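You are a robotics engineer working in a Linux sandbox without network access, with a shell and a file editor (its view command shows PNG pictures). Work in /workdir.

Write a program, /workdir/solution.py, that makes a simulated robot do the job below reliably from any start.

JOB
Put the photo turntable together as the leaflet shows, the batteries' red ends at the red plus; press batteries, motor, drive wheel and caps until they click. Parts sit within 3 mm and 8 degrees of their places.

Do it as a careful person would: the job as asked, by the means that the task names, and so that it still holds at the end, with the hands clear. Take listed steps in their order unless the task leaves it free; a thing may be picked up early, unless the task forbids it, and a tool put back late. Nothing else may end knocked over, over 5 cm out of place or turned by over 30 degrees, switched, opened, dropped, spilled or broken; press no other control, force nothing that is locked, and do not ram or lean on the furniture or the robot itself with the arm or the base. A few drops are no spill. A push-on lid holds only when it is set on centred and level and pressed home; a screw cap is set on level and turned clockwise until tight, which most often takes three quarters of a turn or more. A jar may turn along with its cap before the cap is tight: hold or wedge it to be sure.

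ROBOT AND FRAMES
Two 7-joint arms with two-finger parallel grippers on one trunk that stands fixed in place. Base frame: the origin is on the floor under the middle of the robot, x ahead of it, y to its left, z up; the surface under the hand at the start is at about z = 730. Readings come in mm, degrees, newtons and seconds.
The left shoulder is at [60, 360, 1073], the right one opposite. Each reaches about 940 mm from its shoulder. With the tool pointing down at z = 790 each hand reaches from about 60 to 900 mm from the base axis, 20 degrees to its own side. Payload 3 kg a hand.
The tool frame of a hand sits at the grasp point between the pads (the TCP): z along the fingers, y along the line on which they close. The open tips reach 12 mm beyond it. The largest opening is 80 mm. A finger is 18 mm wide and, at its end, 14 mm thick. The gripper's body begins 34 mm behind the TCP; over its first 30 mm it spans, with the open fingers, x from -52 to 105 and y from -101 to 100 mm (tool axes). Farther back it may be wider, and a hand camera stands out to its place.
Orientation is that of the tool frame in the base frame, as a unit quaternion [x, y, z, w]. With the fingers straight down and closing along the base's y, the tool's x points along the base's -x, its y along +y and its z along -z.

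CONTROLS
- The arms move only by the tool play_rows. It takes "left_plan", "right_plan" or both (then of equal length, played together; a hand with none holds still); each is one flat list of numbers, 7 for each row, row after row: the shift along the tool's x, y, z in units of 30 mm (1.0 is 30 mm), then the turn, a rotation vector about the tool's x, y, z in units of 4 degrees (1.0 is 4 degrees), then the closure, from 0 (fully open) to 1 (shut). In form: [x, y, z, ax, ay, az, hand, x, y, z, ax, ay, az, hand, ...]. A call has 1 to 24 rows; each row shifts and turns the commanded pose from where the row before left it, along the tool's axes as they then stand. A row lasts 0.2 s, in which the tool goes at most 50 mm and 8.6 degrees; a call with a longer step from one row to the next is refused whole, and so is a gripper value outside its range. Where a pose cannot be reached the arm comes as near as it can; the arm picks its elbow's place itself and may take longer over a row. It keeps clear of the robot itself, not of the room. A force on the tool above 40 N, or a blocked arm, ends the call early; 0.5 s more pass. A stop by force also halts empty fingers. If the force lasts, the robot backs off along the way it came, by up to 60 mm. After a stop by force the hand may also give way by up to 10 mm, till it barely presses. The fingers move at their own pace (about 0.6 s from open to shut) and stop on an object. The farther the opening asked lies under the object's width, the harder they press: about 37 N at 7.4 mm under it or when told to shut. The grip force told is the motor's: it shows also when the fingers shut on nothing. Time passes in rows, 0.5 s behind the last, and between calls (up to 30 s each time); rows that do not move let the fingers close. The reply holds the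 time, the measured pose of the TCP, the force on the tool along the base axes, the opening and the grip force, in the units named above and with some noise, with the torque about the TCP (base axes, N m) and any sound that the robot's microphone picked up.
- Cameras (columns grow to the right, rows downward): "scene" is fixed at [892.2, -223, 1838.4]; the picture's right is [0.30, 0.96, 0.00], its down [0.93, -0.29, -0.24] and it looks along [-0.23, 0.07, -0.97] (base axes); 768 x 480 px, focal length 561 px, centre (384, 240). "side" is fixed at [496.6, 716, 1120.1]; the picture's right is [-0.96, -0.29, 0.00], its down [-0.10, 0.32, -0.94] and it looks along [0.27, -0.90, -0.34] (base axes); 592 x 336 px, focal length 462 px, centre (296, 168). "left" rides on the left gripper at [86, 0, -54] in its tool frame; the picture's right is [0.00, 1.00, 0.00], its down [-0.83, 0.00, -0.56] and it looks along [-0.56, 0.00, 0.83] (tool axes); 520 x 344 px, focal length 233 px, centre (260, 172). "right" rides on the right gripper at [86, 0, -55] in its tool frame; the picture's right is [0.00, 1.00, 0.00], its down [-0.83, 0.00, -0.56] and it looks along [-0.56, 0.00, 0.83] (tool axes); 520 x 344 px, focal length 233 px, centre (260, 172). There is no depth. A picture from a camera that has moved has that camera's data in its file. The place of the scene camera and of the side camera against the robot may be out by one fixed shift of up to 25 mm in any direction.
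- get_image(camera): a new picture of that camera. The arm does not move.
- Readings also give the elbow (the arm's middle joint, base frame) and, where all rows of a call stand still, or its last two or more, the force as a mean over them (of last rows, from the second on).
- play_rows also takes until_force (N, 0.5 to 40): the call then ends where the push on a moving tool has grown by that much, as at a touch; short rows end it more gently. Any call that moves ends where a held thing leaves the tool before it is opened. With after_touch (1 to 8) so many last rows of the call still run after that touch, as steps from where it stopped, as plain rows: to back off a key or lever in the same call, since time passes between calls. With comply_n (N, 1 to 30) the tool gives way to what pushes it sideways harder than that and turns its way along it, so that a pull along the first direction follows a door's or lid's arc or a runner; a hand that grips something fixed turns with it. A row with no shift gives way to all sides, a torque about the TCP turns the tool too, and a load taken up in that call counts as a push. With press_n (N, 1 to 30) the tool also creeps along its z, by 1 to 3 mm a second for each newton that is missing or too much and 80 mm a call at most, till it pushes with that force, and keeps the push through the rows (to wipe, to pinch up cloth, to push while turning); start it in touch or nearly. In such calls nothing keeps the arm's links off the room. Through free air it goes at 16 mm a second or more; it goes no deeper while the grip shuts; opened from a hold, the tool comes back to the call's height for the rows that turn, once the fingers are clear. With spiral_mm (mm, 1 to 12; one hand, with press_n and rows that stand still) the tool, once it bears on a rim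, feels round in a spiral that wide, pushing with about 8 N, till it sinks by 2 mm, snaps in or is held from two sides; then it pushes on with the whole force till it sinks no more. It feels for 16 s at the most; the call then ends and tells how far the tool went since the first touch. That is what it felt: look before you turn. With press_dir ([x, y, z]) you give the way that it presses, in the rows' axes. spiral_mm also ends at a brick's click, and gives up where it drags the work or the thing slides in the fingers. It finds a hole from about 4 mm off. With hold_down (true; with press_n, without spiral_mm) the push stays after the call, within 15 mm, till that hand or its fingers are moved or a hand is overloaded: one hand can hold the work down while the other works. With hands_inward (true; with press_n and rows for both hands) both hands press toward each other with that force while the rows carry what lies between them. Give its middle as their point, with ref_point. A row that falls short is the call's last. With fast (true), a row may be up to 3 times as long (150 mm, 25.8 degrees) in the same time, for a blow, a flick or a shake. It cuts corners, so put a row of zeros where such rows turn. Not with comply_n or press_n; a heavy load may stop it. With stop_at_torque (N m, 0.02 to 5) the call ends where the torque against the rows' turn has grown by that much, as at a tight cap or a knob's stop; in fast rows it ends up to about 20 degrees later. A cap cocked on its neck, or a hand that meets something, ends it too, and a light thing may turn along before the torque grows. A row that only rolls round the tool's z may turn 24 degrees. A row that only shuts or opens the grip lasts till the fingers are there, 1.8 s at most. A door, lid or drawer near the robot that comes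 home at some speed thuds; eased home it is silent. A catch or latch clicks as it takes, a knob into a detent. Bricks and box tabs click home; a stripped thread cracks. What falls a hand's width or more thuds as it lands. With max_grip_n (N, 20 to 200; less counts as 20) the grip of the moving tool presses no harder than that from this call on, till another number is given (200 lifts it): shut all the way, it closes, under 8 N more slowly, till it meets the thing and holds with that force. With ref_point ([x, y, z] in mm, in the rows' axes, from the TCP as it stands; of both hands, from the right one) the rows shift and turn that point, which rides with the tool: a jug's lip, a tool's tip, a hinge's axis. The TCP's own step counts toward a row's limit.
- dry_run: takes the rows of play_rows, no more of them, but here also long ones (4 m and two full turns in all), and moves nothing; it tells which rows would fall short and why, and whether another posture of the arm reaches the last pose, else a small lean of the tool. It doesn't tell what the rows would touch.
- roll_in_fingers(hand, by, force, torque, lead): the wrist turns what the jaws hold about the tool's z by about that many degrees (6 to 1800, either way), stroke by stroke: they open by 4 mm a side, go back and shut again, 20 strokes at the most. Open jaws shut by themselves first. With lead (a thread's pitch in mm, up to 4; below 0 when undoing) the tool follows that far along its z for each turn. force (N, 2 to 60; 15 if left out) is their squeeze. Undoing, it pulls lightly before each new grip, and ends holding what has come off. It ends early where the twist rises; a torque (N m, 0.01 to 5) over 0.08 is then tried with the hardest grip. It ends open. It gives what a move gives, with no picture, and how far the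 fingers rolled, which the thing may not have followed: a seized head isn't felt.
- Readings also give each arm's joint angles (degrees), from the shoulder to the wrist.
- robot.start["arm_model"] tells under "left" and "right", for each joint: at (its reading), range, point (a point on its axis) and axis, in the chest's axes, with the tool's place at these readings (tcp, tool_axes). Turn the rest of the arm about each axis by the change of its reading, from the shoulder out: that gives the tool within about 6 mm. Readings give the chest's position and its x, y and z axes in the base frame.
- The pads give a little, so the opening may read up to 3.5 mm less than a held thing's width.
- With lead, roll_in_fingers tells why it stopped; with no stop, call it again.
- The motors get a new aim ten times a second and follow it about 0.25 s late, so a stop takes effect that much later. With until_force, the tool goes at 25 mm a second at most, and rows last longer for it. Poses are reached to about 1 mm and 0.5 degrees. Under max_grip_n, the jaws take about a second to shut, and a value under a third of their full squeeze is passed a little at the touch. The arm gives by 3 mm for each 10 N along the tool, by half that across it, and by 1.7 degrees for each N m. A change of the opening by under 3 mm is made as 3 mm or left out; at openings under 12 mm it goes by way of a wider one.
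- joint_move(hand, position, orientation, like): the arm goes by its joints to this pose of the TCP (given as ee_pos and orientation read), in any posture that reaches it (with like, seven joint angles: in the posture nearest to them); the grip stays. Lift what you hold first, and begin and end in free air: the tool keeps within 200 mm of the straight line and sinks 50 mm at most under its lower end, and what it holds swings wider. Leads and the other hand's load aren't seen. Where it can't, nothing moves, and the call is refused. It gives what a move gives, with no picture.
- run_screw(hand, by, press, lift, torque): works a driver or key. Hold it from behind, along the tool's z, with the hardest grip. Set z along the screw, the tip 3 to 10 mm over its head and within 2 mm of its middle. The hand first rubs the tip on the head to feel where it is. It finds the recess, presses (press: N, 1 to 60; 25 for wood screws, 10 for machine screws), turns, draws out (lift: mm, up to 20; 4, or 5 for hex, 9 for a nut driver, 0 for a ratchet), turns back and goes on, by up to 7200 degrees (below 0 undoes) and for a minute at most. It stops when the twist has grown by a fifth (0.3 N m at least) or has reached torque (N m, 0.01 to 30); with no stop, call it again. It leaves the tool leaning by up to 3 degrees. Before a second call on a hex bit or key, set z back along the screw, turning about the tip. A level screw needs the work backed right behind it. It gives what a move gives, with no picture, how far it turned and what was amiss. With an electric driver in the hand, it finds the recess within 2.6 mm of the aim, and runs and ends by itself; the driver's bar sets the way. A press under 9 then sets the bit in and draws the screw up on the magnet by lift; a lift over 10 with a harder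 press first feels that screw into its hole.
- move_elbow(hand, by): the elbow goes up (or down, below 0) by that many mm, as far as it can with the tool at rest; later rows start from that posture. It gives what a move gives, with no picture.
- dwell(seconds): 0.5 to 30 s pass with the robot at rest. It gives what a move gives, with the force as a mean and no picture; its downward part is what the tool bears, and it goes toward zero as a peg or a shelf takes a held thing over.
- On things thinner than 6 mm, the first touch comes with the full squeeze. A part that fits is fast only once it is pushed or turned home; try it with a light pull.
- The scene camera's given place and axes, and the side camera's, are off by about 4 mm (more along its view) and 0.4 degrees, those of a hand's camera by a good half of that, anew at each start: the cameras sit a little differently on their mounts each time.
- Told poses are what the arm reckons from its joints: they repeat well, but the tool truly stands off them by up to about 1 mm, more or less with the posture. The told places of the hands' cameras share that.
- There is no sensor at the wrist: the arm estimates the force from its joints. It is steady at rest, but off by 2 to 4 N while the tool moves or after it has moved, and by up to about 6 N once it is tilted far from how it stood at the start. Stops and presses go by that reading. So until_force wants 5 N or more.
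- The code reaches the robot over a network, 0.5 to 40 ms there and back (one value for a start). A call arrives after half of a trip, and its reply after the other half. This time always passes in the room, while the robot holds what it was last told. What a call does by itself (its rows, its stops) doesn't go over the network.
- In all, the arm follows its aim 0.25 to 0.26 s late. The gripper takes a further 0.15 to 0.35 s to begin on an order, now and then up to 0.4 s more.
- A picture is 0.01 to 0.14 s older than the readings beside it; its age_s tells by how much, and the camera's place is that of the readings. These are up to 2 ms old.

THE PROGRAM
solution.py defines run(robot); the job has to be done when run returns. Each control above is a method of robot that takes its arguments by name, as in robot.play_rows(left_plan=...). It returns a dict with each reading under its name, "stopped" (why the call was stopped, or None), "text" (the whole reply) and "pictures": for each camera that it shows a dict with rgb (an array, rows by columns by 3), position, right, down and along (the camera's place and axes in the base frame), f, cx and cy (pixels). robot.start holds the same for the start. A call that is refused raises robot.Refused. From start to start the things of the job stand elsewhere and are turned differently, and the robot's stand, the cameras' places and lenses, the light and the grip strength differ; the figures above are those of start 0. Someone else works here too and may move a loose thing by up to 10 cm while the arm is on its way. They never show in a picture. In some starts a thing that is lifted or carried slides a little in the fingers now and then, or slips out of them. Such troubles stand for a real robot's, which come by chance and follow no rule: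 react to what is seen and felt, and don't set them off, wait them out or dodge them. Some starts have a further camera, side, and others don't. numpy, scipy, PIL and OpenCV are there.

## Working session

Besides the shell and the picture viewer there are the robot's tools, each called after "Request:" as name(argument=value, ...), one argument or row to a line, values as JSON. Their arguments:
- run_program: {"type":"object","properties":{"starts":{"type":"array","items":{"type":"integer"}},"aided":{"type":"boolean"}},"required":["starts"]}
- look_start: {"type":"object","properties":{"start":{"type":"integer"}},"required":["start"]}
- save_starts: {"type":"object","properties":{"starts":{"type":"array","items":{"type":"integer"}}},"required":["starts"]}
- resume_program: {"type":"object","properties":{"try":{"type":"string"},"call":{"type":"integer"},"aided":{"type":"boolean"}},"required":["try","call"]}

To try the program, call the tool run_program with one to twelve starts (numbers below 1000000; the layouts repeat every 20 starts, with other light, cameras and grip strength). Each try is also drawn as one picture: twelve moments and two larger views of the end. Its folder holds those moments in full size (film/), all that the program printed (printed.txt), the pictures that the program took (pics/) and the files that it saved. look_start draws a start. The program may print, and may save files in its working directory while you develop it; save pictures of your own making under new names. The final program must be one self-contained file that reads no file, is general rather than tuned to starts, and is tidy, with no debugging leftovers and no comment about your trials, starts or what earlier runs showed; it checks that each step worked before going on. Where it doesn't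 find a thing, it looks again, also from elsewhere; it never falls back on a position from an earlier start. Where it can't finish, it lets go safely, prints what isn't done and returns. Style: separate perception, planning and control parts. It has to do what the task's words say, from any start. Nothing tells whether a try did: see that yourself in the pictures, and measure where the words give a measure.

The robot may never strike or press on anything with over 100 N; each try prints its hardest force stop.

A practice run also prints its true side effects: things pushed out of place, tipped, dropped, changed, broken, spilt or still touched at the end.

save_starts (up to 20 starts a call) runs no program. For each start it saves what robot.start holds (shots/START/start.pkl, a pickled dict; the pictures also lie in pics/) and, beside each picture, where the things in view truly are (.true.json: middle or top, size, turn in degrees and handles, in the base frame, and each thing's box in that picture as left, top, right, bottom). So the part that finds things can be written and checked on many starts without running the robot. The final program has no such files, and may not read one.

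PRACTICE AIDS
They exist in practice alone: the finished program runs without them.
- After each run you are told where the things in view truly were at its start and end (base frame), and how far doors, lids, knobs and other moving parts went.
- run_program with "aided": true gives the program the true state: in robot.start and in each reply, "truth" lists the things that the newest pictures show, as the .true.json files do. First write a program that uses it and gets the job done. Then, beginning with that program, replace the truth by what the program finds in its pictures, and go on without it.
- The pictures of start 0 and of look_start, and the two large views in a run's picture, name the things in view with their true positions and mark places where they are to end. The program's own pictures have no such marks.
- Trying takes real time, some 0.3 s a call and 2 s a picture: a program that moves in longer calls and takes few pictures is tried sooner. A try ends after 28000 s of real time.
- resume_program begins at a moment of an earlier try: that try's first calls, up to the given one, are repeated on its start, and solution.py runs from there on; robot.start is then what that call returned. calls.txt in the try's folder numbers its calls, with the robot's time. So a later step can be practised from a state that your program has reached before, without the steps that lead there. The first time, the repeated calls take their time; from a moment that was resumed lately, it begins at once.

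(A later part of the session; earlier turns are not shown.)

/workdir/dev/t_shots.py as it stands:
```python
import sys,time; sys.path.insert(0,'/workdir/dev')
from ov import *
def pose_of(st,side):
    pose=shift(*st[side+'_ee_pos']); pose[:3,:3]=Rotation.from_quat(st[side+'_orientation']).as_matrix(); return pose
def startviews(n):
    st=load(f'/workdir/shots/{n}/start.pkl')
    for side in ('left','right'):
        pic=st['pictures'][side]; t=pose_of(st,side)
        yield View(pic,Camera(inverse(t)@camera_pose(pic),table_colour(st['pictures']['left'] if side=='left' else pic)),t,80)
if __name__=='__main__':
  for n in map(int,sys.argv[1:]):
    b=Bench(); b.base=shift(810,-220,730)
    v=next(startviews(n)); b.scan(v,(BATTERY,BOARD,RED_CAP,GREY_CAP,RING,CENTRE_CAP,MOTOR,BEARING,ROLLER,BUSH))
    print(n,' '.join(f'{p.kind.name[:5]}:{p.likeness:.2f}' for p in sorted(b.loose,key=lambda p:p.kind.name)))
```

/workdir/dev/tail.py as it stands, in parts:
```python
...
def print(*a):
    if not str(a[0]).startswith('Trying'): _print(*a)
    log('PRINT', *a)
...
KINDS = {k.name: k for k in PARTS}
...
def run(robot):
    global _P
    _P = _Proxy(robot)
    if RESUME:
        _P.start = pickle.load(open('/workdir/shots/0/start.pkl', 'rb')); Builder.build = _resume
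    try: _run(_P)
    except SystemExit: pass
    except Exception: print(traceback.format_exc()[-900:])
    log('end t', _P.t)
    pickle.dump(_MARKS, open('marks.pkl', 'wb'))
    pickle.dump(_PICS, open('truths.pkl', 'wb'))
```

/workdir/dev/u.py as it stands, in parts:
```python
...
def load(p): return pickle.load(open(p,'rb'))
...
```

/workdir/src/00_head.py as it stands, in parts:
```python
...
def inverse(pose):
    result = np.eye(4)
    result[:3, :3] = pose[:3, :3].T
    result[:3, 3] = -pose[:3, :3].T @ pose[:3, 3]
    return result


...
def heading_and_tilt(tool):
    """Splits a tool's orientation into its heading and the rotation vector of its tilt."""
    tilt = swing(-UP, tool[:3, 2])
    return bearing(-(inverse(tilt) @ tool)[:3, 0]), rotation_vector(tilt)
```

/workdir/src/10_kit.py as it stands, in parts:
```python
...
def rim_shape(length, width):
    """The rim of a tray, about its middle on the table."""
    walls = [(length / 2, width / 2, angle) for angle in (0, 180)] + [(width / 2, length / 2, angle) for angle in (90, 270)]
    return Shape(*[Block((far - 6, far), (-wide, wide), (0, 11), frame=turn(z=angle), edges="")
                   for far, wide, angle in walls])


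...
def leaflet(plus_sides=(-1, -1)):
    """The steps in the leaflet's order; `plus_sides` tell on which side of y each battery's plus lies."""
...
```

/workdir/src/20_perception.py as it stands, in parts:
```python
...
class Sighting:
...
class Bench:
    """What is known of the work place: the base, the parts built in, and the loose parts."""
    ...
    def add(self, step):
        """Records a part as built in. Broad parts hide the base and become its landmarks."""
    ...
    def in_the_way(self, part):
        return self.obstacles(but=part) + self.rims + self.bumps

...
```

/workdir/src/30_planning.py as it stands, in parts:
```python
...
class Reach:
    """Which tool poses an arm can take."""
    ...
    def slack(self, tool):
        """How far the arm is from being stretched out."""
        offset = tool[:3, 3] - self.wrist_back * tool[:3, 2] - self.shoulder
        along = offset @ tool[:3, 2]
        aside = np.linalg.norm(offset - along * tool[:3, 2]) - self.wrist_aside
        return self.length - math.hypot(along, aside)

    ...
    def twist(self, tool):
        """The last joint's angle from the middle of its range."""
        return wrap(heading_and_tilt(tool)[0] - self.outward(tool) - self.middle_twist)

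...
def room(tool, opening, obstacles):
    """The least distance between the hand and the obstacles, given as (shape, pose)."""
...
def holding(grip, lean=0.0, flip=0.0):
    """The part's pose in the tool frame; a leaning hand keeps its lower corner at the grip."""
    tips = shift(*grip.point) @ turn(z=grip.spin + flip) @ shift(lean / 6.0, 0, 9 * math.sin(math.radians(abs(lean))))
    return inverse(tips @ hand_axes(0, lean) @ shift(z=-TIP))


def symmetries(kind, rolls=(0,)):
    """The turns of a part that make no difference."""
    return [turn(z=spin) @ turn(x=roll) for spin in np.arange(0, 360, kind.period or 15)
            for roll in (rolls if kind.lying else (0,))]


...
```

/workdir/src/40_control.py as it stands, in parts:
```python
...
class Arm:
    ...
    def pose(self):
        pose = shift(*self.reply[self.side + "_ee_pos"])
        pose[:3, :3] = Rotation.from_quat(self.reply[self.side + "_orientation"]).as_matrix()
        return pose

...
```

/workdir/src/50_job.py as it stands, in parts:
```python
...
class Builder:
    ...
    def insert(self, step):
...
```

```bash
cd /workdir; grep -E "held" runs/021_start104/log.txt | sed -n 5,16p | cut -c1-120; for s in 101 104 110 112 117; do grep -A60 "=== step 17" runs/021_start$s/log.txt | grep -E "tips|placed|press" | cut -c1-90 | tr '\n' '|'; echo; done; grep -E " base " runs/021_start107/log.txt | awk '{print $1,$3,$4,$6,$7}' | tr '\n' ';'; echo; python3 - <<'E'
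import pickle,numpy as np
st=pickle.load(open('runs/021_start107/states.pkl','rb'))[17]
print(st['loose'], [(round(a),round(b),p[:3,3].round()) for a,b,p in st['rims']])
E
python3 dev/ov.py 021_start104 6 141h 162h 183h 204h 225h 246h
```

```text
 141    held [-0.00 0.08 0.21] 0.52 | slid -3.33 -11.29 0.65
 146    held [-0.00 0.30 0.50] 0.61 | slid 5.08 15.83 0.80
 162    held [-0.00 -0.04 0.26] 0.52 | slid -3.47 -12.21 0.65
 167    held [0.00 0.13 0.30] 0.66 | slid 3.54 16.60 0.87
 183    held [-0.00 0.16 0.42] 0.53 | slid -3.42 -12.48 0.66
 188    held [0.00 -0.26 0.35] 0.62 | slid 3.46 15.28 0.87
 204    held [0.00 -0.02 0.25] 0.49 | slid -3.07 -11.41 0.65
 209    held [-0.01 0.71 -1.25] 0.64 | slid -1.65 -33.22 0.75
 225    held [-0.00 -0.29 0.11] 0.49 | slid -2.14 -11.88 0.61
 230    held [-0.00 0.00 -1.09] 0.57 | slid 3.48 14.72 0.92
 246    held [-0.00 -0.00 0.37] 0.57 | slid -3.40 -12.56 0.67
 266    held [-0.00 0.13 -0.71] 0.79 | slid -0.75 -0.56 0.79
 488 press 12 [752.50 -202.30 805.10] [-3.90 -0.40 12.90] True| 488 tips [-0.63 0.12 -0.80]| 491 placed [-0.04 0.10 -0.01] [-0.02 -0.01 -0.00] 0.68|
 584 press 12 [754.30 -197.20 805.80] [-1.60 -2.10 11.20] False| 585 press 20 [754.10 -197.30 804.90] [-7.80 -4.30 21.30] True| 585 tips [0.31 0.13 -1.00]| 588 placed [-0.91 -0.04 0.01] [0.01 -0.02 -0.00] 0.87|
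 497 press 12 [741.90 -165.00 804.80] [-5.10 -3.00 13.40] True| 497 tips [0.06 0.13 -1.10]| 500 placed [-1.20 -0.25 -0.01] [0.05 0.13 -0.00] 0.86|
 477 press 12 [763.40 -252.00 806.20] [-1.40 -1.00 12.10] False| 478 press 20 [763.00 -251.80 805.40] [-5.60 -1.70 19.50] True| 478 tips [0.79 0.24 -0.50]| 481 placed [-0.72 0.24 0.00] [-0.08 -0.08 -0.00] 0.86|
 491 press 12 [763.50 -256.60 805.90] [-3.80 -0.60 11.70] False| 492 press 20 [763.00 -256.50 804.70] [-9.00 -1.60 19.00] True| 492 tips [0.54 0.68 -1.20]| 495 placed [-0.98 -0.20 -0.00] [-0.07 0.12 0.00] 0.87|
10 [810.02 -202.80 -0.05 0.65;13 [804.81 -198.75 -0.01 0.13;16 [810.51 -213.49 2.50 0.11;19 [761.66 -191.07 -0.64 0.70;25 [747.20 -193.38 -2.01 0.65;62 [743.25 -190.11 -1.97 0.66;103 [743.52 -189.90 -1.86 0.67;125 [744.46 -189.38 -2.17 0.60;147 [745.24 -189.00 -1.96 0.62;167 [745.17 -189.36 -2.26 0.61;189 [745.42 -189.59 -1.87 0.68;209 [745.25 -189.79 -1.95 0.67;229 [745.62 -189.59 -1.75 0.68;249 [745.39 -189.57 -2.12 0.64;269 [745.37 -189.59 -2.01 0.67;290 [745.67 -189.82 -2.39 0.62;310 [745.49 -189.47 -1.76 0.66;330 [745.60 -189.42 -2.05 0.61;350 [745.88 -189.79 -1.89 0.62;371 [745.89 -189.54 -1.95 0.62;392 [746.18 -189.62 -2.74 0.63;432 [746.21 -189.42 -2.84 0.67;
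[('centre cap', array([[ 1.00000000e+00, -3.86973322e-12, -3.08964632e-06,
         8.59674261e+02],
       [-7.03611342e-12,  1.00000000e+00, -3.52979811e-06,
        -1.23168424e+01],
       [ 3.08964632e-06,  3.52979811e-06,  1.00000000e+00,
         7.37129908e+02],
       [ 0.00000000e+00,  0.00000000e+00,  0.00000000e+00,
         1.00000000e+00]]), 0.925034773042227)] [(330, 270, array([ 765., -485.,  730.])), (272, 331, array([788.,  85., 730.]))]
```

View /workdir/pics/m.png

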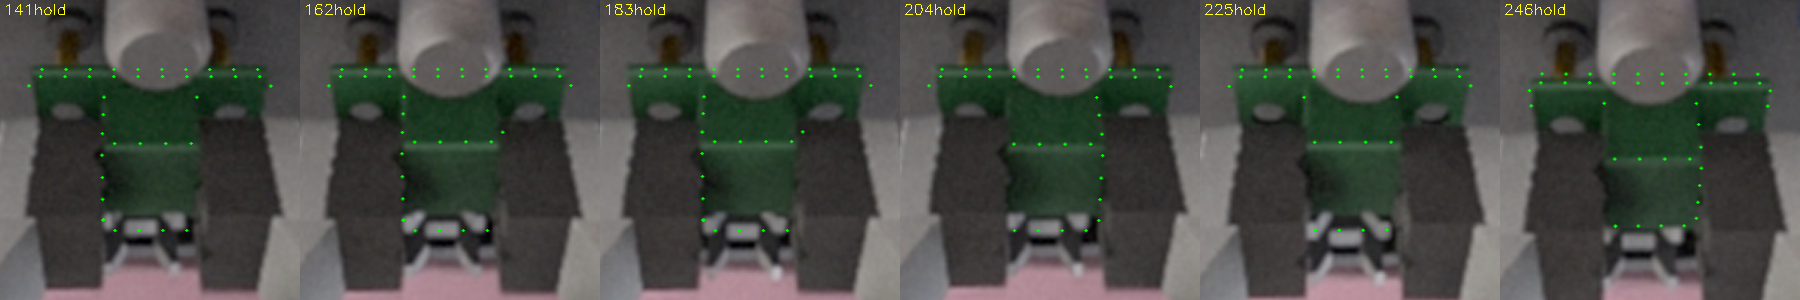

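```bash
cd /workdir; cat > dev/st.py <<'E'
import sys,time; sys.path.insert(0,'/workdir/dev')
from t_shots import *
START=load('/workdir/shots/0/start.pkl'); RL,RR=Reach(START,'left'),Reach(START,'right')
def bench_of(run,k):
    st=load(f'/workdir/runs/{run}/states.pkl')[k]; b=Bench()
    b.rims=[(rim_shape(l,w),p) for l,w,p in st['rims']]; b.base=st['base']; b.loose=[Sighting(KINDS[n],p,l) for n,p,l in st['loose']]
    for s,(n,seat) in zip(leaflet(),st['built']): b.add(replace(s,seat=seat))
    return b
E
cat > /tmp/t6.py <<'E'
import sys; sys.path.insert(0,'/workdir/dev')
from st import *
b=bench_of('021_start107',17); part=b.loose[0]
for R,n in((RR,'R'),(RL,'L')):
  for lean in (-14,-20,-25,-30,-35,-40):
    g=part.kind.grips[0]; h=holding(g,lean)
    tools=[part.pose@same@inverse(h) for same in symmetries(part.kind)]
    print(n,lean,[(round(heading_and_tilt(t)[0]),round(R.slack(t)),round(R.twist(t)),round(room(t,65,b.in_the_way(part)),1)) for t in tools if R.slack(t)>-15])
print(RR.length,RR.wrist_back,RR.wrist_aside,RR.twist_range)
E
python3 /tmp/t6.py
```

```text
R -14 []
R -20 [(-150, -15, 141, np.float64(-3.4))]
R -25 [(180, -9, 111, np.float64(10.9)), (-165, -5, 126, np.float64(12.5)), (-150, -4, 141, np.float64(6.7)), (-135, -8, 156, np.float64(-1.3))]
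R -30 [(165, -11, 96, np.float64(8.6)), (180, -1, 111, np.float64(5.7)), (-165, 4, 126, np.float64(9.3)), (-150, 4, 141, np.float64(15.7)), (-135, 0, 156, np.float64(7.8)), (-120, -9, 171, np.float64(7.0))]
R -35 [(165, -5, 96, np.float64(6.4)), (180, 6, 111, np.float64(0.4)), (-165, 10, 126, np.float64(7.3)), (-150, 11, 141, np.float64(12.1)), (-135, 6, 156, np.float64(12.1)), (-120, -3, 171, np.float64(12.1))]
R -40 [(165, 0, 96, np.float64(6.4)), (180, 10, 111, np.float64(-1.7)), (-165, 15, 126, np.float64(6.7)), (-150, 15, 141, np.float64(6.7)), (-135, 11, 156, np.float64(6.7)), (-120, 2, 171, np.float64(6.7))]
L -14 []
L -20 []
L -25 [(150, -14, -140, np.float64(6.7)), (165, -15, -124, np.float64(12.6))]
L -30 [(135, -9, -155, np.float64(7.8)), (150, -5, -140, np.float64(15.7)), (165, -6, -124, np.float64(8.6)), (180, -11, -109, np.float64(5.7))]
L -35 [(120, -12, -170, np.float64(12.1)), (135, -2, -155, np.float64(12.1)), (150, 1, -140, np.float64(12.1)), (165, 0, -124, np.float64(6.4)), (180, -5, -109, np.float64(0.4))]
L -40 [(120, -7, -170, np.float64(6.7)), (135, 2, -155, np.float64(6.7)), (150, 6, -140, np.float64(6.7)), (165, 5, -124, np.float64(6.4)), (180, 0, -109, np.float64(-1.7)), (-165, -11, -94, np.float64(6.7))]
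719.4142190647663 206.97468 88.00046188899468 164.0
```

```bash
cd /workdir && ls -la . src dev && wc -l src/*.py
```

```text
.:
total 116
drwxr-xr-x  8 agent agent  4096 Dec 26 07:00 .
drwxr-xr-x 22 root  root   4096 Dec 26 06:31 ..
drwxr-xr-x  3 agent agent  4096 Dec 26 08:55 dev
drwxr-xr-x  2 agent agent  4096 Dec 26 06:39 pics
drwxr-xr-x 39 agent agent  4096 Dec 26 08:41 runs
drwxr-xr-x 22 agent agent  4096 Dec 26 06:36 shots
-rw-r--r--  1 agent agent 80290 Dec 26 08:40 solution.py
drwxr-xr-x  2 agent agent  4096 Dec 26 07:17 src
drwxr-xr-x  3 agent agent  4096 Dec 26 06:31 start0

dev:
total 116
drwxr-xr-x 3 agent agent 4096 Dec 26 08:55 .
drwxr-xr-x 8 agent agent 4096 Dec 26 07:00 ..
-rwxr-xr-x 1 agent agent  583 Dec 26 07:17 build.sh
-rw-r--r-- 1 agent agent  889 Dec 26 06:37 ex1.py
-rw-r--r-- 1 agent agent 1510 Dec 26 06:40 ex2.py
-rw-r--r-- 1 agent agent 2167 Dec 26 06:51 ex3.py
-rw-r--r-- 1 agent agent 1999 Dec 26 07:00 ex4.py
-rw-r--r-- 1 agent agent  594 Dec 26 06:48 fb2.py
-rw-r--r-- 1 agent agent 2371 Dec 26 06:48 fitbase.py
-rw-r--r-- 1 agent agent 3175 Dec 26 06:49 fp.py
-rw-r--r-- 1 agent agent 7420 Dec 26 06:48 geo.py
-rw-r--r-- 1 agent agent 1028 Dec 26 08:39 holds.py
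-rwxr-xr-x 1 agent agent  425 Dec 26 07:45 lg.sh
-rw-r--r-- 1 agent agent 2714 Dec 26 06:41 lib0.py
-rw-r--r-- 1 agent agent  521 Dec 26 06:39 mont.py
-rw-r--r-- 1 agent agent 1207 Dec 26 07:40 ov.py
-rw-r--r-- 1 agent agent  526 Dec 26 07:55 ovb.py
-rw-r--r-- 1 agent agent  478 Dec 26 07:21 pm.py
-rw-r--r-- 1 agent agent 2056 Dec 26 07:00 reach_tmp.py
-rwxr-xr-x 1 agent agent  274 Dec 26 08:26 sm.sh
drwxr-xr-x 2 agent agent 4096 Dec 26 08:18 src_v1
-rw-r--r-- 1 agent agent  469 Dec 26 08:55 st.py
-rw-r--r-- 1 agent agent  845 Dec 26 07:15 t_plan.py
-rw-r--r-- 1 agent agent  810 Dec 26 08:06 t_shots.py
-rw-r--r-- 1 agent agent 1737 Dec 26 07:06 t_survey.py
-rw-r--r-- 1 agent agent 3595 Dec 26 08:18 tail.py
-rw-r--r-- 1 agent agent 1921 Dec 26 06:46 tri.py
-rw-r--r-- 1 agent agent 1459 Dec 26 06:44 u.py

src:
total 96
drwxr-xr-x 2 agent agent  4096 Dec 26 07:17 .
drwxr-xr-x 8 agent agent  4096 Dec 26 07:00 ..
-rw-r--r-- 1 agent agent  3452 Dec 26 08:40 00_head.py
-rw-r--r-- 1 agent agent 15354 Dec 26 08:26 10_kit.py
-rw-r--r-- 1 agent agent 25465 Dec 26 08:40 20_perception.py
-rw-r--r-- 1 agent agent  8805 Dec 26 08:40 30_planning.py
-rw-r--r-- 1 agent agent  6029 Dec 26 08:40 40_control.py
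-rw-r--r-- 1 agent agent 17555 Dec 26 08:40 50_job.py
  125 src/00_head.py
  304 src/10_kit.py
  497 src/20_perception.py
  186 src/30_planning.py
  136 src/40_control.py
  373 src/50_job.py
 1621 total
```

```bash
cd /workdir && cat src/00_head.py src/10_kit.py
```

```text
"""Assembles the photo turntable in the leaflet's order.

The right hand builds; the left hand brings over what lies beyond its reach.
Lengths are in mm, angles in degrees, and poses are 4x4 matrices in the base frame.
"""
import copy
import math
from collections import Counter
from dataclasses import dataclass, replace
from itertools import chain, islice

import cv2
import numpy as np
from scipy.spatial.transform import Rotation


class Trouble(Exception):
    """A step did not work out."""


# ----------------------------------------------------------------------------
# Geometry
# ----------------------------------------------------------------------------

UP = np.array([0.0, 0.0, 1.0])


def shift(x=0.0, y=0.0, z=0.0):
    pose = np.eye(4)
    pose[:3, 3] = x, y, z
    return pose


def turn(x=0.0, y=0.0, z=0.0):
    """The rotation with this rotation vector."""
    pose = np.eye(4)
    pose[:3, :3] = cv2.Rodrigues(np.radians([x, y, z]))[0]
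    return pose


def inverse(pose):
    result = np.eye(4)
    result[:3, :3] = pose[:3, :3].T
    result[:3, 3] = -pose[:3, :3].T @ pose[:3, 3]
    return result


def apply(pose, points):
    return np.asarray(points, float) @ pose[:3, :3].T + pose[:3, 3]


def placed(pose, position):
    """The same orientation at another position."""
    result = pose.copy()
    result[:3, 3] = position
    return result


def above(pose, height):
    return shift(z=height) @ pose


def turned(pose, rotation):
    """The pose turned about its own origin by a rotation given in base axes."""
    return placed(rotation @ pose, pose[:3, 3])


def rotation_vector(pose):
    return Rotation.from_matrix(pose[:3, :3]).as_rotvec(degrees=True)


def swing(source, target):
    """The shortest rotation that takes one unit vector to another."""
    axis = np.cross(source, target)
    sine = np.linalg.norm(axis)
    if sine < 1e-9:
        return np.eye(4) if source @ target > 0 else turn(x=180)
    return turn(*axis / sine * math.degrees(math.atan2(sine, source @ target)))


def angle_between(first, second):
    return math.degrees(math.atan2(np.linalg.norm(np.cross(first, second)), first @ second))


def bearing(vector):
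    return math.degrees(math.atan2(vector[1], vector[0]))


def wrap(angle):
    return (angle + 180.0) % 360.0 - 180.0


def gap(first, second):
    """The level distance between two poses."""
    return float(np.linalg.norm(first[:2, 3] - second[:2, 3]))


def nearest_on(path, pose):
    """The pose on a path of poses that is nearest to the given one."""
    def between(start, end, share):
        step = inverse(start) @ end
        return start @ shift(*share * step[:3, 3]) @ turn(*share * rotation_vector(step))

    def distance(other):
        step = inverse(other) @ pose
        return np.linalg.norm(step[:3, 3]) + 0.1 * np.linalg.norm(rotation_vector(step))

    return min((between(start, end, share) for start, end in zip(path, path[1:]) for share in np.linspace(0, 1, 21)),
               key=distance)


FINGERS_DOWN = turn(y=180)


def hand_axes(heading, lean=0.0):
    """The tool pointing down, its camera facing `heading`, the tips swung that way by `lean`."""
    return turn(z=heading) @ turn(y=-lean) @ FINGERS_DOWN


def heading_and_tilt(tool):
    """Splits a tool's orientation into its heading and the rotation vector of its tilt."""
    tilt = swing(-UP, tool[:3, 2])
    return bearing(-(inverse(tilt) @ tool)[:3, 0]), rotation_vector(tilt)


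# ----------------------------------------------------------------------------
# The kit: shapes of the parts and their places on the turntable's base
# ----------------------------------------------------------------------------

TABLE = 730.0
TRAY_FLOOR = TABLE + 5
WORK_AREA = (555.0, 925.0)  # in x, from the table's front edge to the foot of the leaflet
EDGE_SPACING = 2.5
SKIN = 0.15


def spread(low, high, spacing=EDGE_SPACING):
    count = max(1, round((high - low) / spacing))
    return low + (high - low) * (np.arange(count) + 0.5) / count


def slab_span(start, way, low, high):
    """The part of each ray that lies between two planes."""
    way = np.where(np.abs(way) < 1e-9, 1e-9, way)
    first, second = (low + SKIN - start) / way, (high - SKIN - start) / way
    return np.minimum(first, second), np.maximum(first, second)


def round_span(start, way, radius):
    """The part of each ray that lies within a radius of the z axis."""
    square = np.maximum((way[:, :2] ** 2).sum(1), 1e-9)
    middle = -(start[:, :2] * way[:, :2]).sum(1) / square
    half = np.sqrt(np.maximum(middle ** 2 - ((start[:, :2] ** 2).sum(1) - radius ** 2) / square, 0.0))
    return middle - half, middle + half


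class Tube:
    """A cylinder, perhaps bored, about the z axis of its frame.

    `edges` names those that show in a picture: t(op), b(ottom) and s(ides).
    """

    def __init__(self, radius, z, bore=0.0, frame=None, colour=None, edges="tbs"):
        self.radius, self.z, self.bore, self.colour, self.edges = radius, z, bore, colour, edges
        self.frame = np.eye(4) if frame is None else frame

    def creases(self):
        for name, height in zip("bt", self.z):
            for radius in (self.radius, self.bore):
                if name in self.edges and radius > 0:
                    angles = spread(0, 2 * np.pi, min(0.7, max(0.07, EDGE_SPACING / radius)))
                    cos, sin = np.cos(angles), np.sin(angles)
                    yield np.c_[radius * cos, radius * sin, 0 * cos + height], np.c_[-sin, cos, 0 * cos]

    def outlines(self, eye):
        distance = math.hypot(eye[0], eye[1])
        if "s" in self.edges and distance > self.radius:
            heights = spread(*self.z)
            for sign in (-1, 1):
                angle = math.atan2(eye[1], eye[0]) + sign * math.acos(self.radius / distance)
                foot = self.radius * np.array([math.cos(angle), math.sin(angle), 0.0])
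                yield foot + np.outer(heights, UP), np.tile(UP, (len(heights), 1))

    def core(self):
        angles = np.linspace(0, 2 * np.pi, 8, endpoint=False)
        radius = (self.radius + self.bore) / 2
        return np.array([[radius * math.cos(a), radius * math.sin(a), np.interp(t, (0, 1), self.z)]
                         for a in angles for t in (0.35, 0.8)])

    def hides(self, start, way):
        near, far = slab_span(start[:, 2], way[:, 2], *self.z)
        enter, leave = round_span(start, way, self.radius - SKIN)
        near, far = np.maximum(np.maximum(near, enter), 0.0), np.minimum(np.minimum(far, leave), 1.0)
        if not self.bore:
            return near < far
        enter, leave = round_span(start, way, self.bore + SKIN)
        return (near < far) & ~((enter <= near) & (far <= leave))

    def excess(self, points):
        """How far the points lie beyond its bounds, radially and along z."""
        radial = np.hypot(points[:, 0], points[:, 1])
        radial = np.maximum(radial - self.radius, self.bore - radial if self.bore else -np.inf)
        return np.c_[radial, np.maximum(self.z[0] - points[:, 2], points[:, 2] - self.z[1])]


class Block:
    """A box along the axes of its frame; `edges` as for a tube."""

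    def __init__(self, x, y, z, frame=None, colour=None, edges="tbs"):
        self.bounds, self.colour, self.edges = np.sort([x, y, z], axis=1).astype(float), colour, edges
        self.frame = np.eye(4) if frame is None else frame

    def creases(self):
        for along in range(3):
            steps = spread(*self.bounds[along], 1.4 * EDGE_SPACING)
            first, second = [axis for axis in range(3) if axis != along]
            for i, j in ((0, 0), (0, 1), (1, 0), (1, 1)):
                if ("s" if along == 2 else "bt"[j]) in self.edges and np.ptp(self.bounds[along]) > 2.5:
                    points = np.zeros((len(steps), 3))
                    points[:, along], points[:, first] = steps, self.bounds[first, i]
                    points[:, second] = self.bounds[second, j]
                    yield points, np.tile(np.eye(3)[along], (len(steps), 1))

    def outlines(self, eye):
        return ()

    def core(self):
        shares = np.array([[a, b, c] for a in (0.3, 0.7) for b in (0.3, 0.7) for c in (0.3, 0.7)])
        return self.bounds[:, 0] + shares * np.ptp(self.bounds, axis=1)

    def hides(self, start, way):
        near, far = slab_span(start, way, self.bounds[:, 0], self.bounds[:, 1])
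        return np.maximum(near.max(1), 0.0) < np.minimum(far.min(1), 1.0)

    def excess(self, points):
        return np.maximum(self.bounds[:, 0] - points, points - self.bounds[:, 1])


class Shape:
    """A rigid thing made of tubes and blocks."""

    def __init__(self, *solids):
        self.solids = [(solid, inverse(solid.frame)) for solid in solids]
        self.creases = [(apply(solid.frame, points), tangents @ solid.frame[:3, :3].T)
                        for solid in solids for points, tangents in solid.creases()]

    def edges(self, eye):
        """Points on the edges that an eye at this place sees, and the edges' directions."""
        found = self.creases + [(apply(solid.frame, points), tangents @ solid.frame[:3, :3].T)
                                for solid, back in self.solids
                                for points, tangents in solid.outlines(apply(back, eye))]
        points, tangents = (np.vstack(column) for column in zip(*found))
        seen = ~self.hides(eye, points)
        return points[seen], tangents[seen]

    def colours(self, eye):
        """For each coloured solid, its colour and points that show it to this eye."""
        for solid, _ in self.solids:
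            if solid.colour:
                points = apply(solid.frame, solid.core())
                yield solid.colour, points[~self.hides(eye, points, but=solid.colour)]

    def hides(self, eye, points, but=""):
        hidden = np.zeros(len(points), bool)
        for solid, back in self.solids:
            if solid.colour != but:
                start = apply(back, points)
                hidden |= solid.hides(start, apply(back, eye) - start)
        return hidden

    def mounted(self, pose, plain=False):
        """Its solids as parts of a larger shape; plain ones only hide what is behind them."""
        solids = [copy.copy(solid) for solid, _ in self.solids]
        for solid in solids:
            solid.frame = pose @ solid.frame
            if plain:
                solid.edges, solid.colour = "", None
        return solids

    def distance(self, points):
        """The least distance of any of the points from the shape; below 0 if one is inside."""
        least = np.inf
        for solid, back in self.solids:
            excess = solid.excess(apply(back, points))
            least = min(least, (np.linalg.norm(np.maximum(excess, 0), axis=1) + np.minimum(excess.max(1), 0)).min())
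        return least


def finger_shape(opening):
    """The two fingers in the tool frame, a little oversize."""
    inner = opening / 2
    return Shape(*[Block((-10.5, 10.5), (side * inner, side * (inner + thickness)), z, edges="")
                   for side in (-1, 1) for thickness, z in ((16, (-9, 13.5)), (28, (-45, -9)))])


def bump_shape(opening):
    """Whatever stops the finger tips from going lower, in the tool frame."""
    return Shape(*[Block((-9, 9), (side * opening / 2, side * (opening / 2 + 14)), (10, 35), edges="")
                   for side in (-1, 1)])


def rim_shape(length, width):
    """The rim of a tray, about its middle on the table."""
    walls = [(length / 2, width / 2, angle) for angle in (0, 180)] + [(width / 2, length / 2, angle) for angle in (90, 270)]
    return Shape(*[Block((far - 6, far), (-wide, wide), (0, 11), frame=turn(z=angle), edges="")
                   for far, wide, angle in walls])


ALONG_X = turn(y=90)
BATTERY_BAYS = (32, -32)
FORKS = (30, 330, 90, 270, 150, 210)
BASE_RIM = (Tube(94, (0, 23.8), bore=90.2, colour="dark", edges="tb"), Tube(90.2, (0, 12), edges="t"))


def base_shape():
    """The base: origin under the spindle, x away from the panel."""
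    solids = [*BASE_RIM, Tube(5, (12, 55), edges="bs"), Tube(3.8, (55, 58), edges="t"),
              Tube(15.5, (12, 17.8), bore=12.35, frame=shift(y=-36), edges="tb"),
              Block((-134.8, -92.5), (-41.6, 41.6), (0, 11.8))]
    for side in (-1, 1):
        solids += [Tube(4.4, (12, 14.9), frame=shift(13 * side, 38), edges="tb"),
                   Tube(1.95, (14.9, 21.5), frame=shift(13 * side, 38), edges="s"),
                   Tube(2.8, (11.8, 20.5), frame=shift(-112, 21 * side), edges="s"),
                   Block((-5, 5), (-1.2, 1.2), (11, 12.2), frame=shift(32 * side, -7.9), edges="t"),
                   Block((-1.2, 1.2), (-5, 5), (11, 12.2), frame=shift(32 * side, -7.9), edges="t")]
        for end in (-1, 1):
            clip = shift(32 * side, 17 * end)
            solids += [Block((-7.7, 7.7), (-2.9, 2.9), (12, 15.5), frame=clip, edges="tb"),
                       Block((7.7, 10.5), (-2.9, 2.9), (12, 23.3), frame=clip),
                       Block((-7.7, -10.5), (-2.9, 2.9), (12, 23.3), frame=clip),
                       Block((-4, 4), (26 * end, 28 * end), (12, 25.6), frame=shift(32 * side))]
    for angle in FORKS:
        for radius in (63, 79):
            fork = turn(z=angle) @ shift(radius)
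            solids += [Block((-2, 2), (-7, 7), (12, 26.4), frame=fork, edges="bs"),
                       Block((-2, 2), (4, 7), (26.4, 34.9), frame=fork, edges="t"),
                       Block((-2, 2), (-4, -7), (26.4, 34.9), frame=fork, edges="t")]
    return Shape(*solids)


@dataclass(eq=False)
class Grip:
    """A way to take a part, in the part's frame."""
    point: tuple                 # between the finger tips
    width: float
    spin: float = 0.0            # the fingers close along y, turned by this about z
    margins: tuple = (6, 3.5)    # between the part and each open finger, best first


@dataclass(eq=False)
class Kind:
    """A kind of part. Its frame has z up when it is assembled."""
    name: str
    shape: Shape
    colour: str
    radius: float          # of its footprint
    grips: tuple = ()      # the first one is for building it in
    period: float = 0.0    # the turn about z that leaves it the same; 0 if round
    lying: bool = False    # a cylinder about x, which may roll
    rest: float = 0.0      # height of its origin over the surface it lies on
    stand: float = 0.0     # how much higher the tray's rails hold it
    outline: Shape = None  # a round stand-in that is quicker to search for

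    @property
    def top(self):
        return max(points[:, 2].max() for points, _ in self.shape.creases)


BASE = Kind("base", base_shape(), "dark", 94, period=360, outline=Shape(*BASE_RIM))
BATTERY = Kind("battery", Shape(Tube(7, (-24.8, 9.8), frame=ALONG_X, colour="blue"),
                                Tube(7, (9.8, 23.3), frame=ALONG_X, colour="red", edges="ts")),
               "blue", 26, (Grip((0, 0, -3.5), 14), Grip((0, 0, -3.5), 49.5, 90)), period=360, lying=True, rest=7.2)
MOTOR = Kind("motor", Shape(Tube(11.9, (0, 17.7), colour="steel"), Tube(1.9, (17.7, 25), edges="sb")),
             "steel", 12, (Grip((2.5, 0, 7.5), 24),))
BOARD = Kind("circuit board", Shape(Block((-10, 10), (-18, 18), (0, 1.8), colour="green"),
                                    Block((-7.8, 7.8), (-6.8, 6.8), (1.8, 13.6), colour="green", edges="ts"),
                                    Tube(2.5, (1.3, 1.8), frame=shift(y=13), edges="t"),
                                    Tube(2.5, (1.3, 1.8), frame=shift(y=-13), edges="t")),
             "green", 21, (Grip((0, 0, 8), 14), Grip((0, 0, 7), 16, 90)), period=180)
DRIVE_WHEEL = Kind("drive wheel", Shape(Tube(13.2, (0, 8), bore=2.0, colour="yellow")),
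                   "yellow", 13.2, (Grip((0, 0, 2), 26.4),))
ROLLER = Kind("roller", Shape(Tube(10.8, (-4.8, 4.8), frame=ALONG_X, colour="orange"),
                              Tube(2.5, (-13, 13), frame=ALONG_X)),
              "orange", 14, (Grip((0, 0, -6), 22), Grip((0, 0, 3.5), 10, 90)),
              period=180, lying=True, rest=10.9, stand=0.5)
BUSH = Kind("brass bush", Shape(Tube(11, (0, 21.8), bore=5.3, colour="brass")), "brass", 11, (Grip((0, 0, 14), 22),))
BEARING = Kind("thrust bearing", Shape(Tube(16, (0, 6), bore=5.3, colour="steel")),
               "steel", 16, (Grip((0, 0, 1.2), 32),), stand=6)
RED_CAP = Kind("red cap", Shape(Tube(8.9, (0, 12), colour="red")), "red", 9, (Grip((0, 0, 4), 18),))
GREY_CAP = Kind("grey cap", Shape(Tube(11.9, (0, 12.4), colour="pale")), "pale", 12, (Grip((0, 0, 4), 24),))
CARRIER_DISCS = (Tube(82, (8, 15.8), bore=50.2, colour="teal"), Tube(29, (8, 19.5), edges="bs", colour="teal"),
                 Tube(28.1, (19.5, 20.9), bore=5.2, edges="t", colour="teal"))
CARRIER = Kind("carrier wheel",
               Shape(*CARRIER_DISCS, *[Block((28, 51), (-7.1, 7.1), (8, 15.7), frame=turn(z=angle), colour="teal")
                                       for angle in (0, 120, 240)]),
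               "teal", 82, (Grip((3, 0, 10), 58, margins=(3.5,)),), period=120, outline=Shape(*CARRIER_DISCS))
RING = Kind("platter ring", Shape(Tube(88, (0, 14), bore=30, colour="pale")),
            "pale", 88, (Grip((0, 58.3, 6), 59),), stand=7)
CENTRE_CAP = Kind("centre cap", Shape(Tube(29, (0, 8.9), colour="pale")),
                  "pale", 29, (Grip((0, 0, 4), 58), Grip((0, 0, 1.5), 58)))
PARTS = (BATTERY, MOTOR, BOARD, DRIVE_WHEEL, ROLLER, BUSH, BEARING, RED_CAP, GREY_CAP, CARRIER, RING, CENTRE_CAP)
BROAD = (CARRIER, RING)


@dataclass(eq=False)
class Step:
    """One part and its seat in the base's frame."""
    kind: Kind
    seat: np.ndarray
    entry: float          # how far above its seat the part meets what guides it
    release: float = 0.0  # how far above its seat the fingers let it go
    clicks: bool = False


def leaflet(plus_sides=(-1, -1)):
    """The steps in the leaflet's order; `plus_sides` tell on which side of y each battery's plus lies."""
    return [*[Step(BATTERY, shift(x, 0, 23.2) @ turn(z=90 * side), 10, clicks=True)
              for x, side in zip(BATTERY_BAYS, plus_sides)],
            Step(MOTOR, shift(0, -36, 12), 6, clicks=True),
            Step(BOARD, shift(0, 38, 15) @ turn(z=90), 7.5, release=1),
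            Step(DRIVE_WHEEL, shift(0, -36, 30.6), 7.4, clicks=True),
            *[Step(ROLLER, turn(z=angle) @ shift(71, 0, 29), 13, release=0.5) for angle in FORKS],
            Step(BUSH, shift(z=12), 46, release=3),
            Step(BEARING, shift(z=34), 24, release=0.5),
            Step(RED_CAP, shift(-112, -21, 12.5), 9, clicks=True),
            Step(GREY_CAP, shift(-112, 21, 12.5), 9, clicks=True),
            Step(CARRIER, shift(z=32), 18, release=0.5),
            Step(RING, shift(z=48), 5, release=0.5),
            Step(CENTRE_CAP, shift(z=55), 7, release=4.5, clicks=True)]
```

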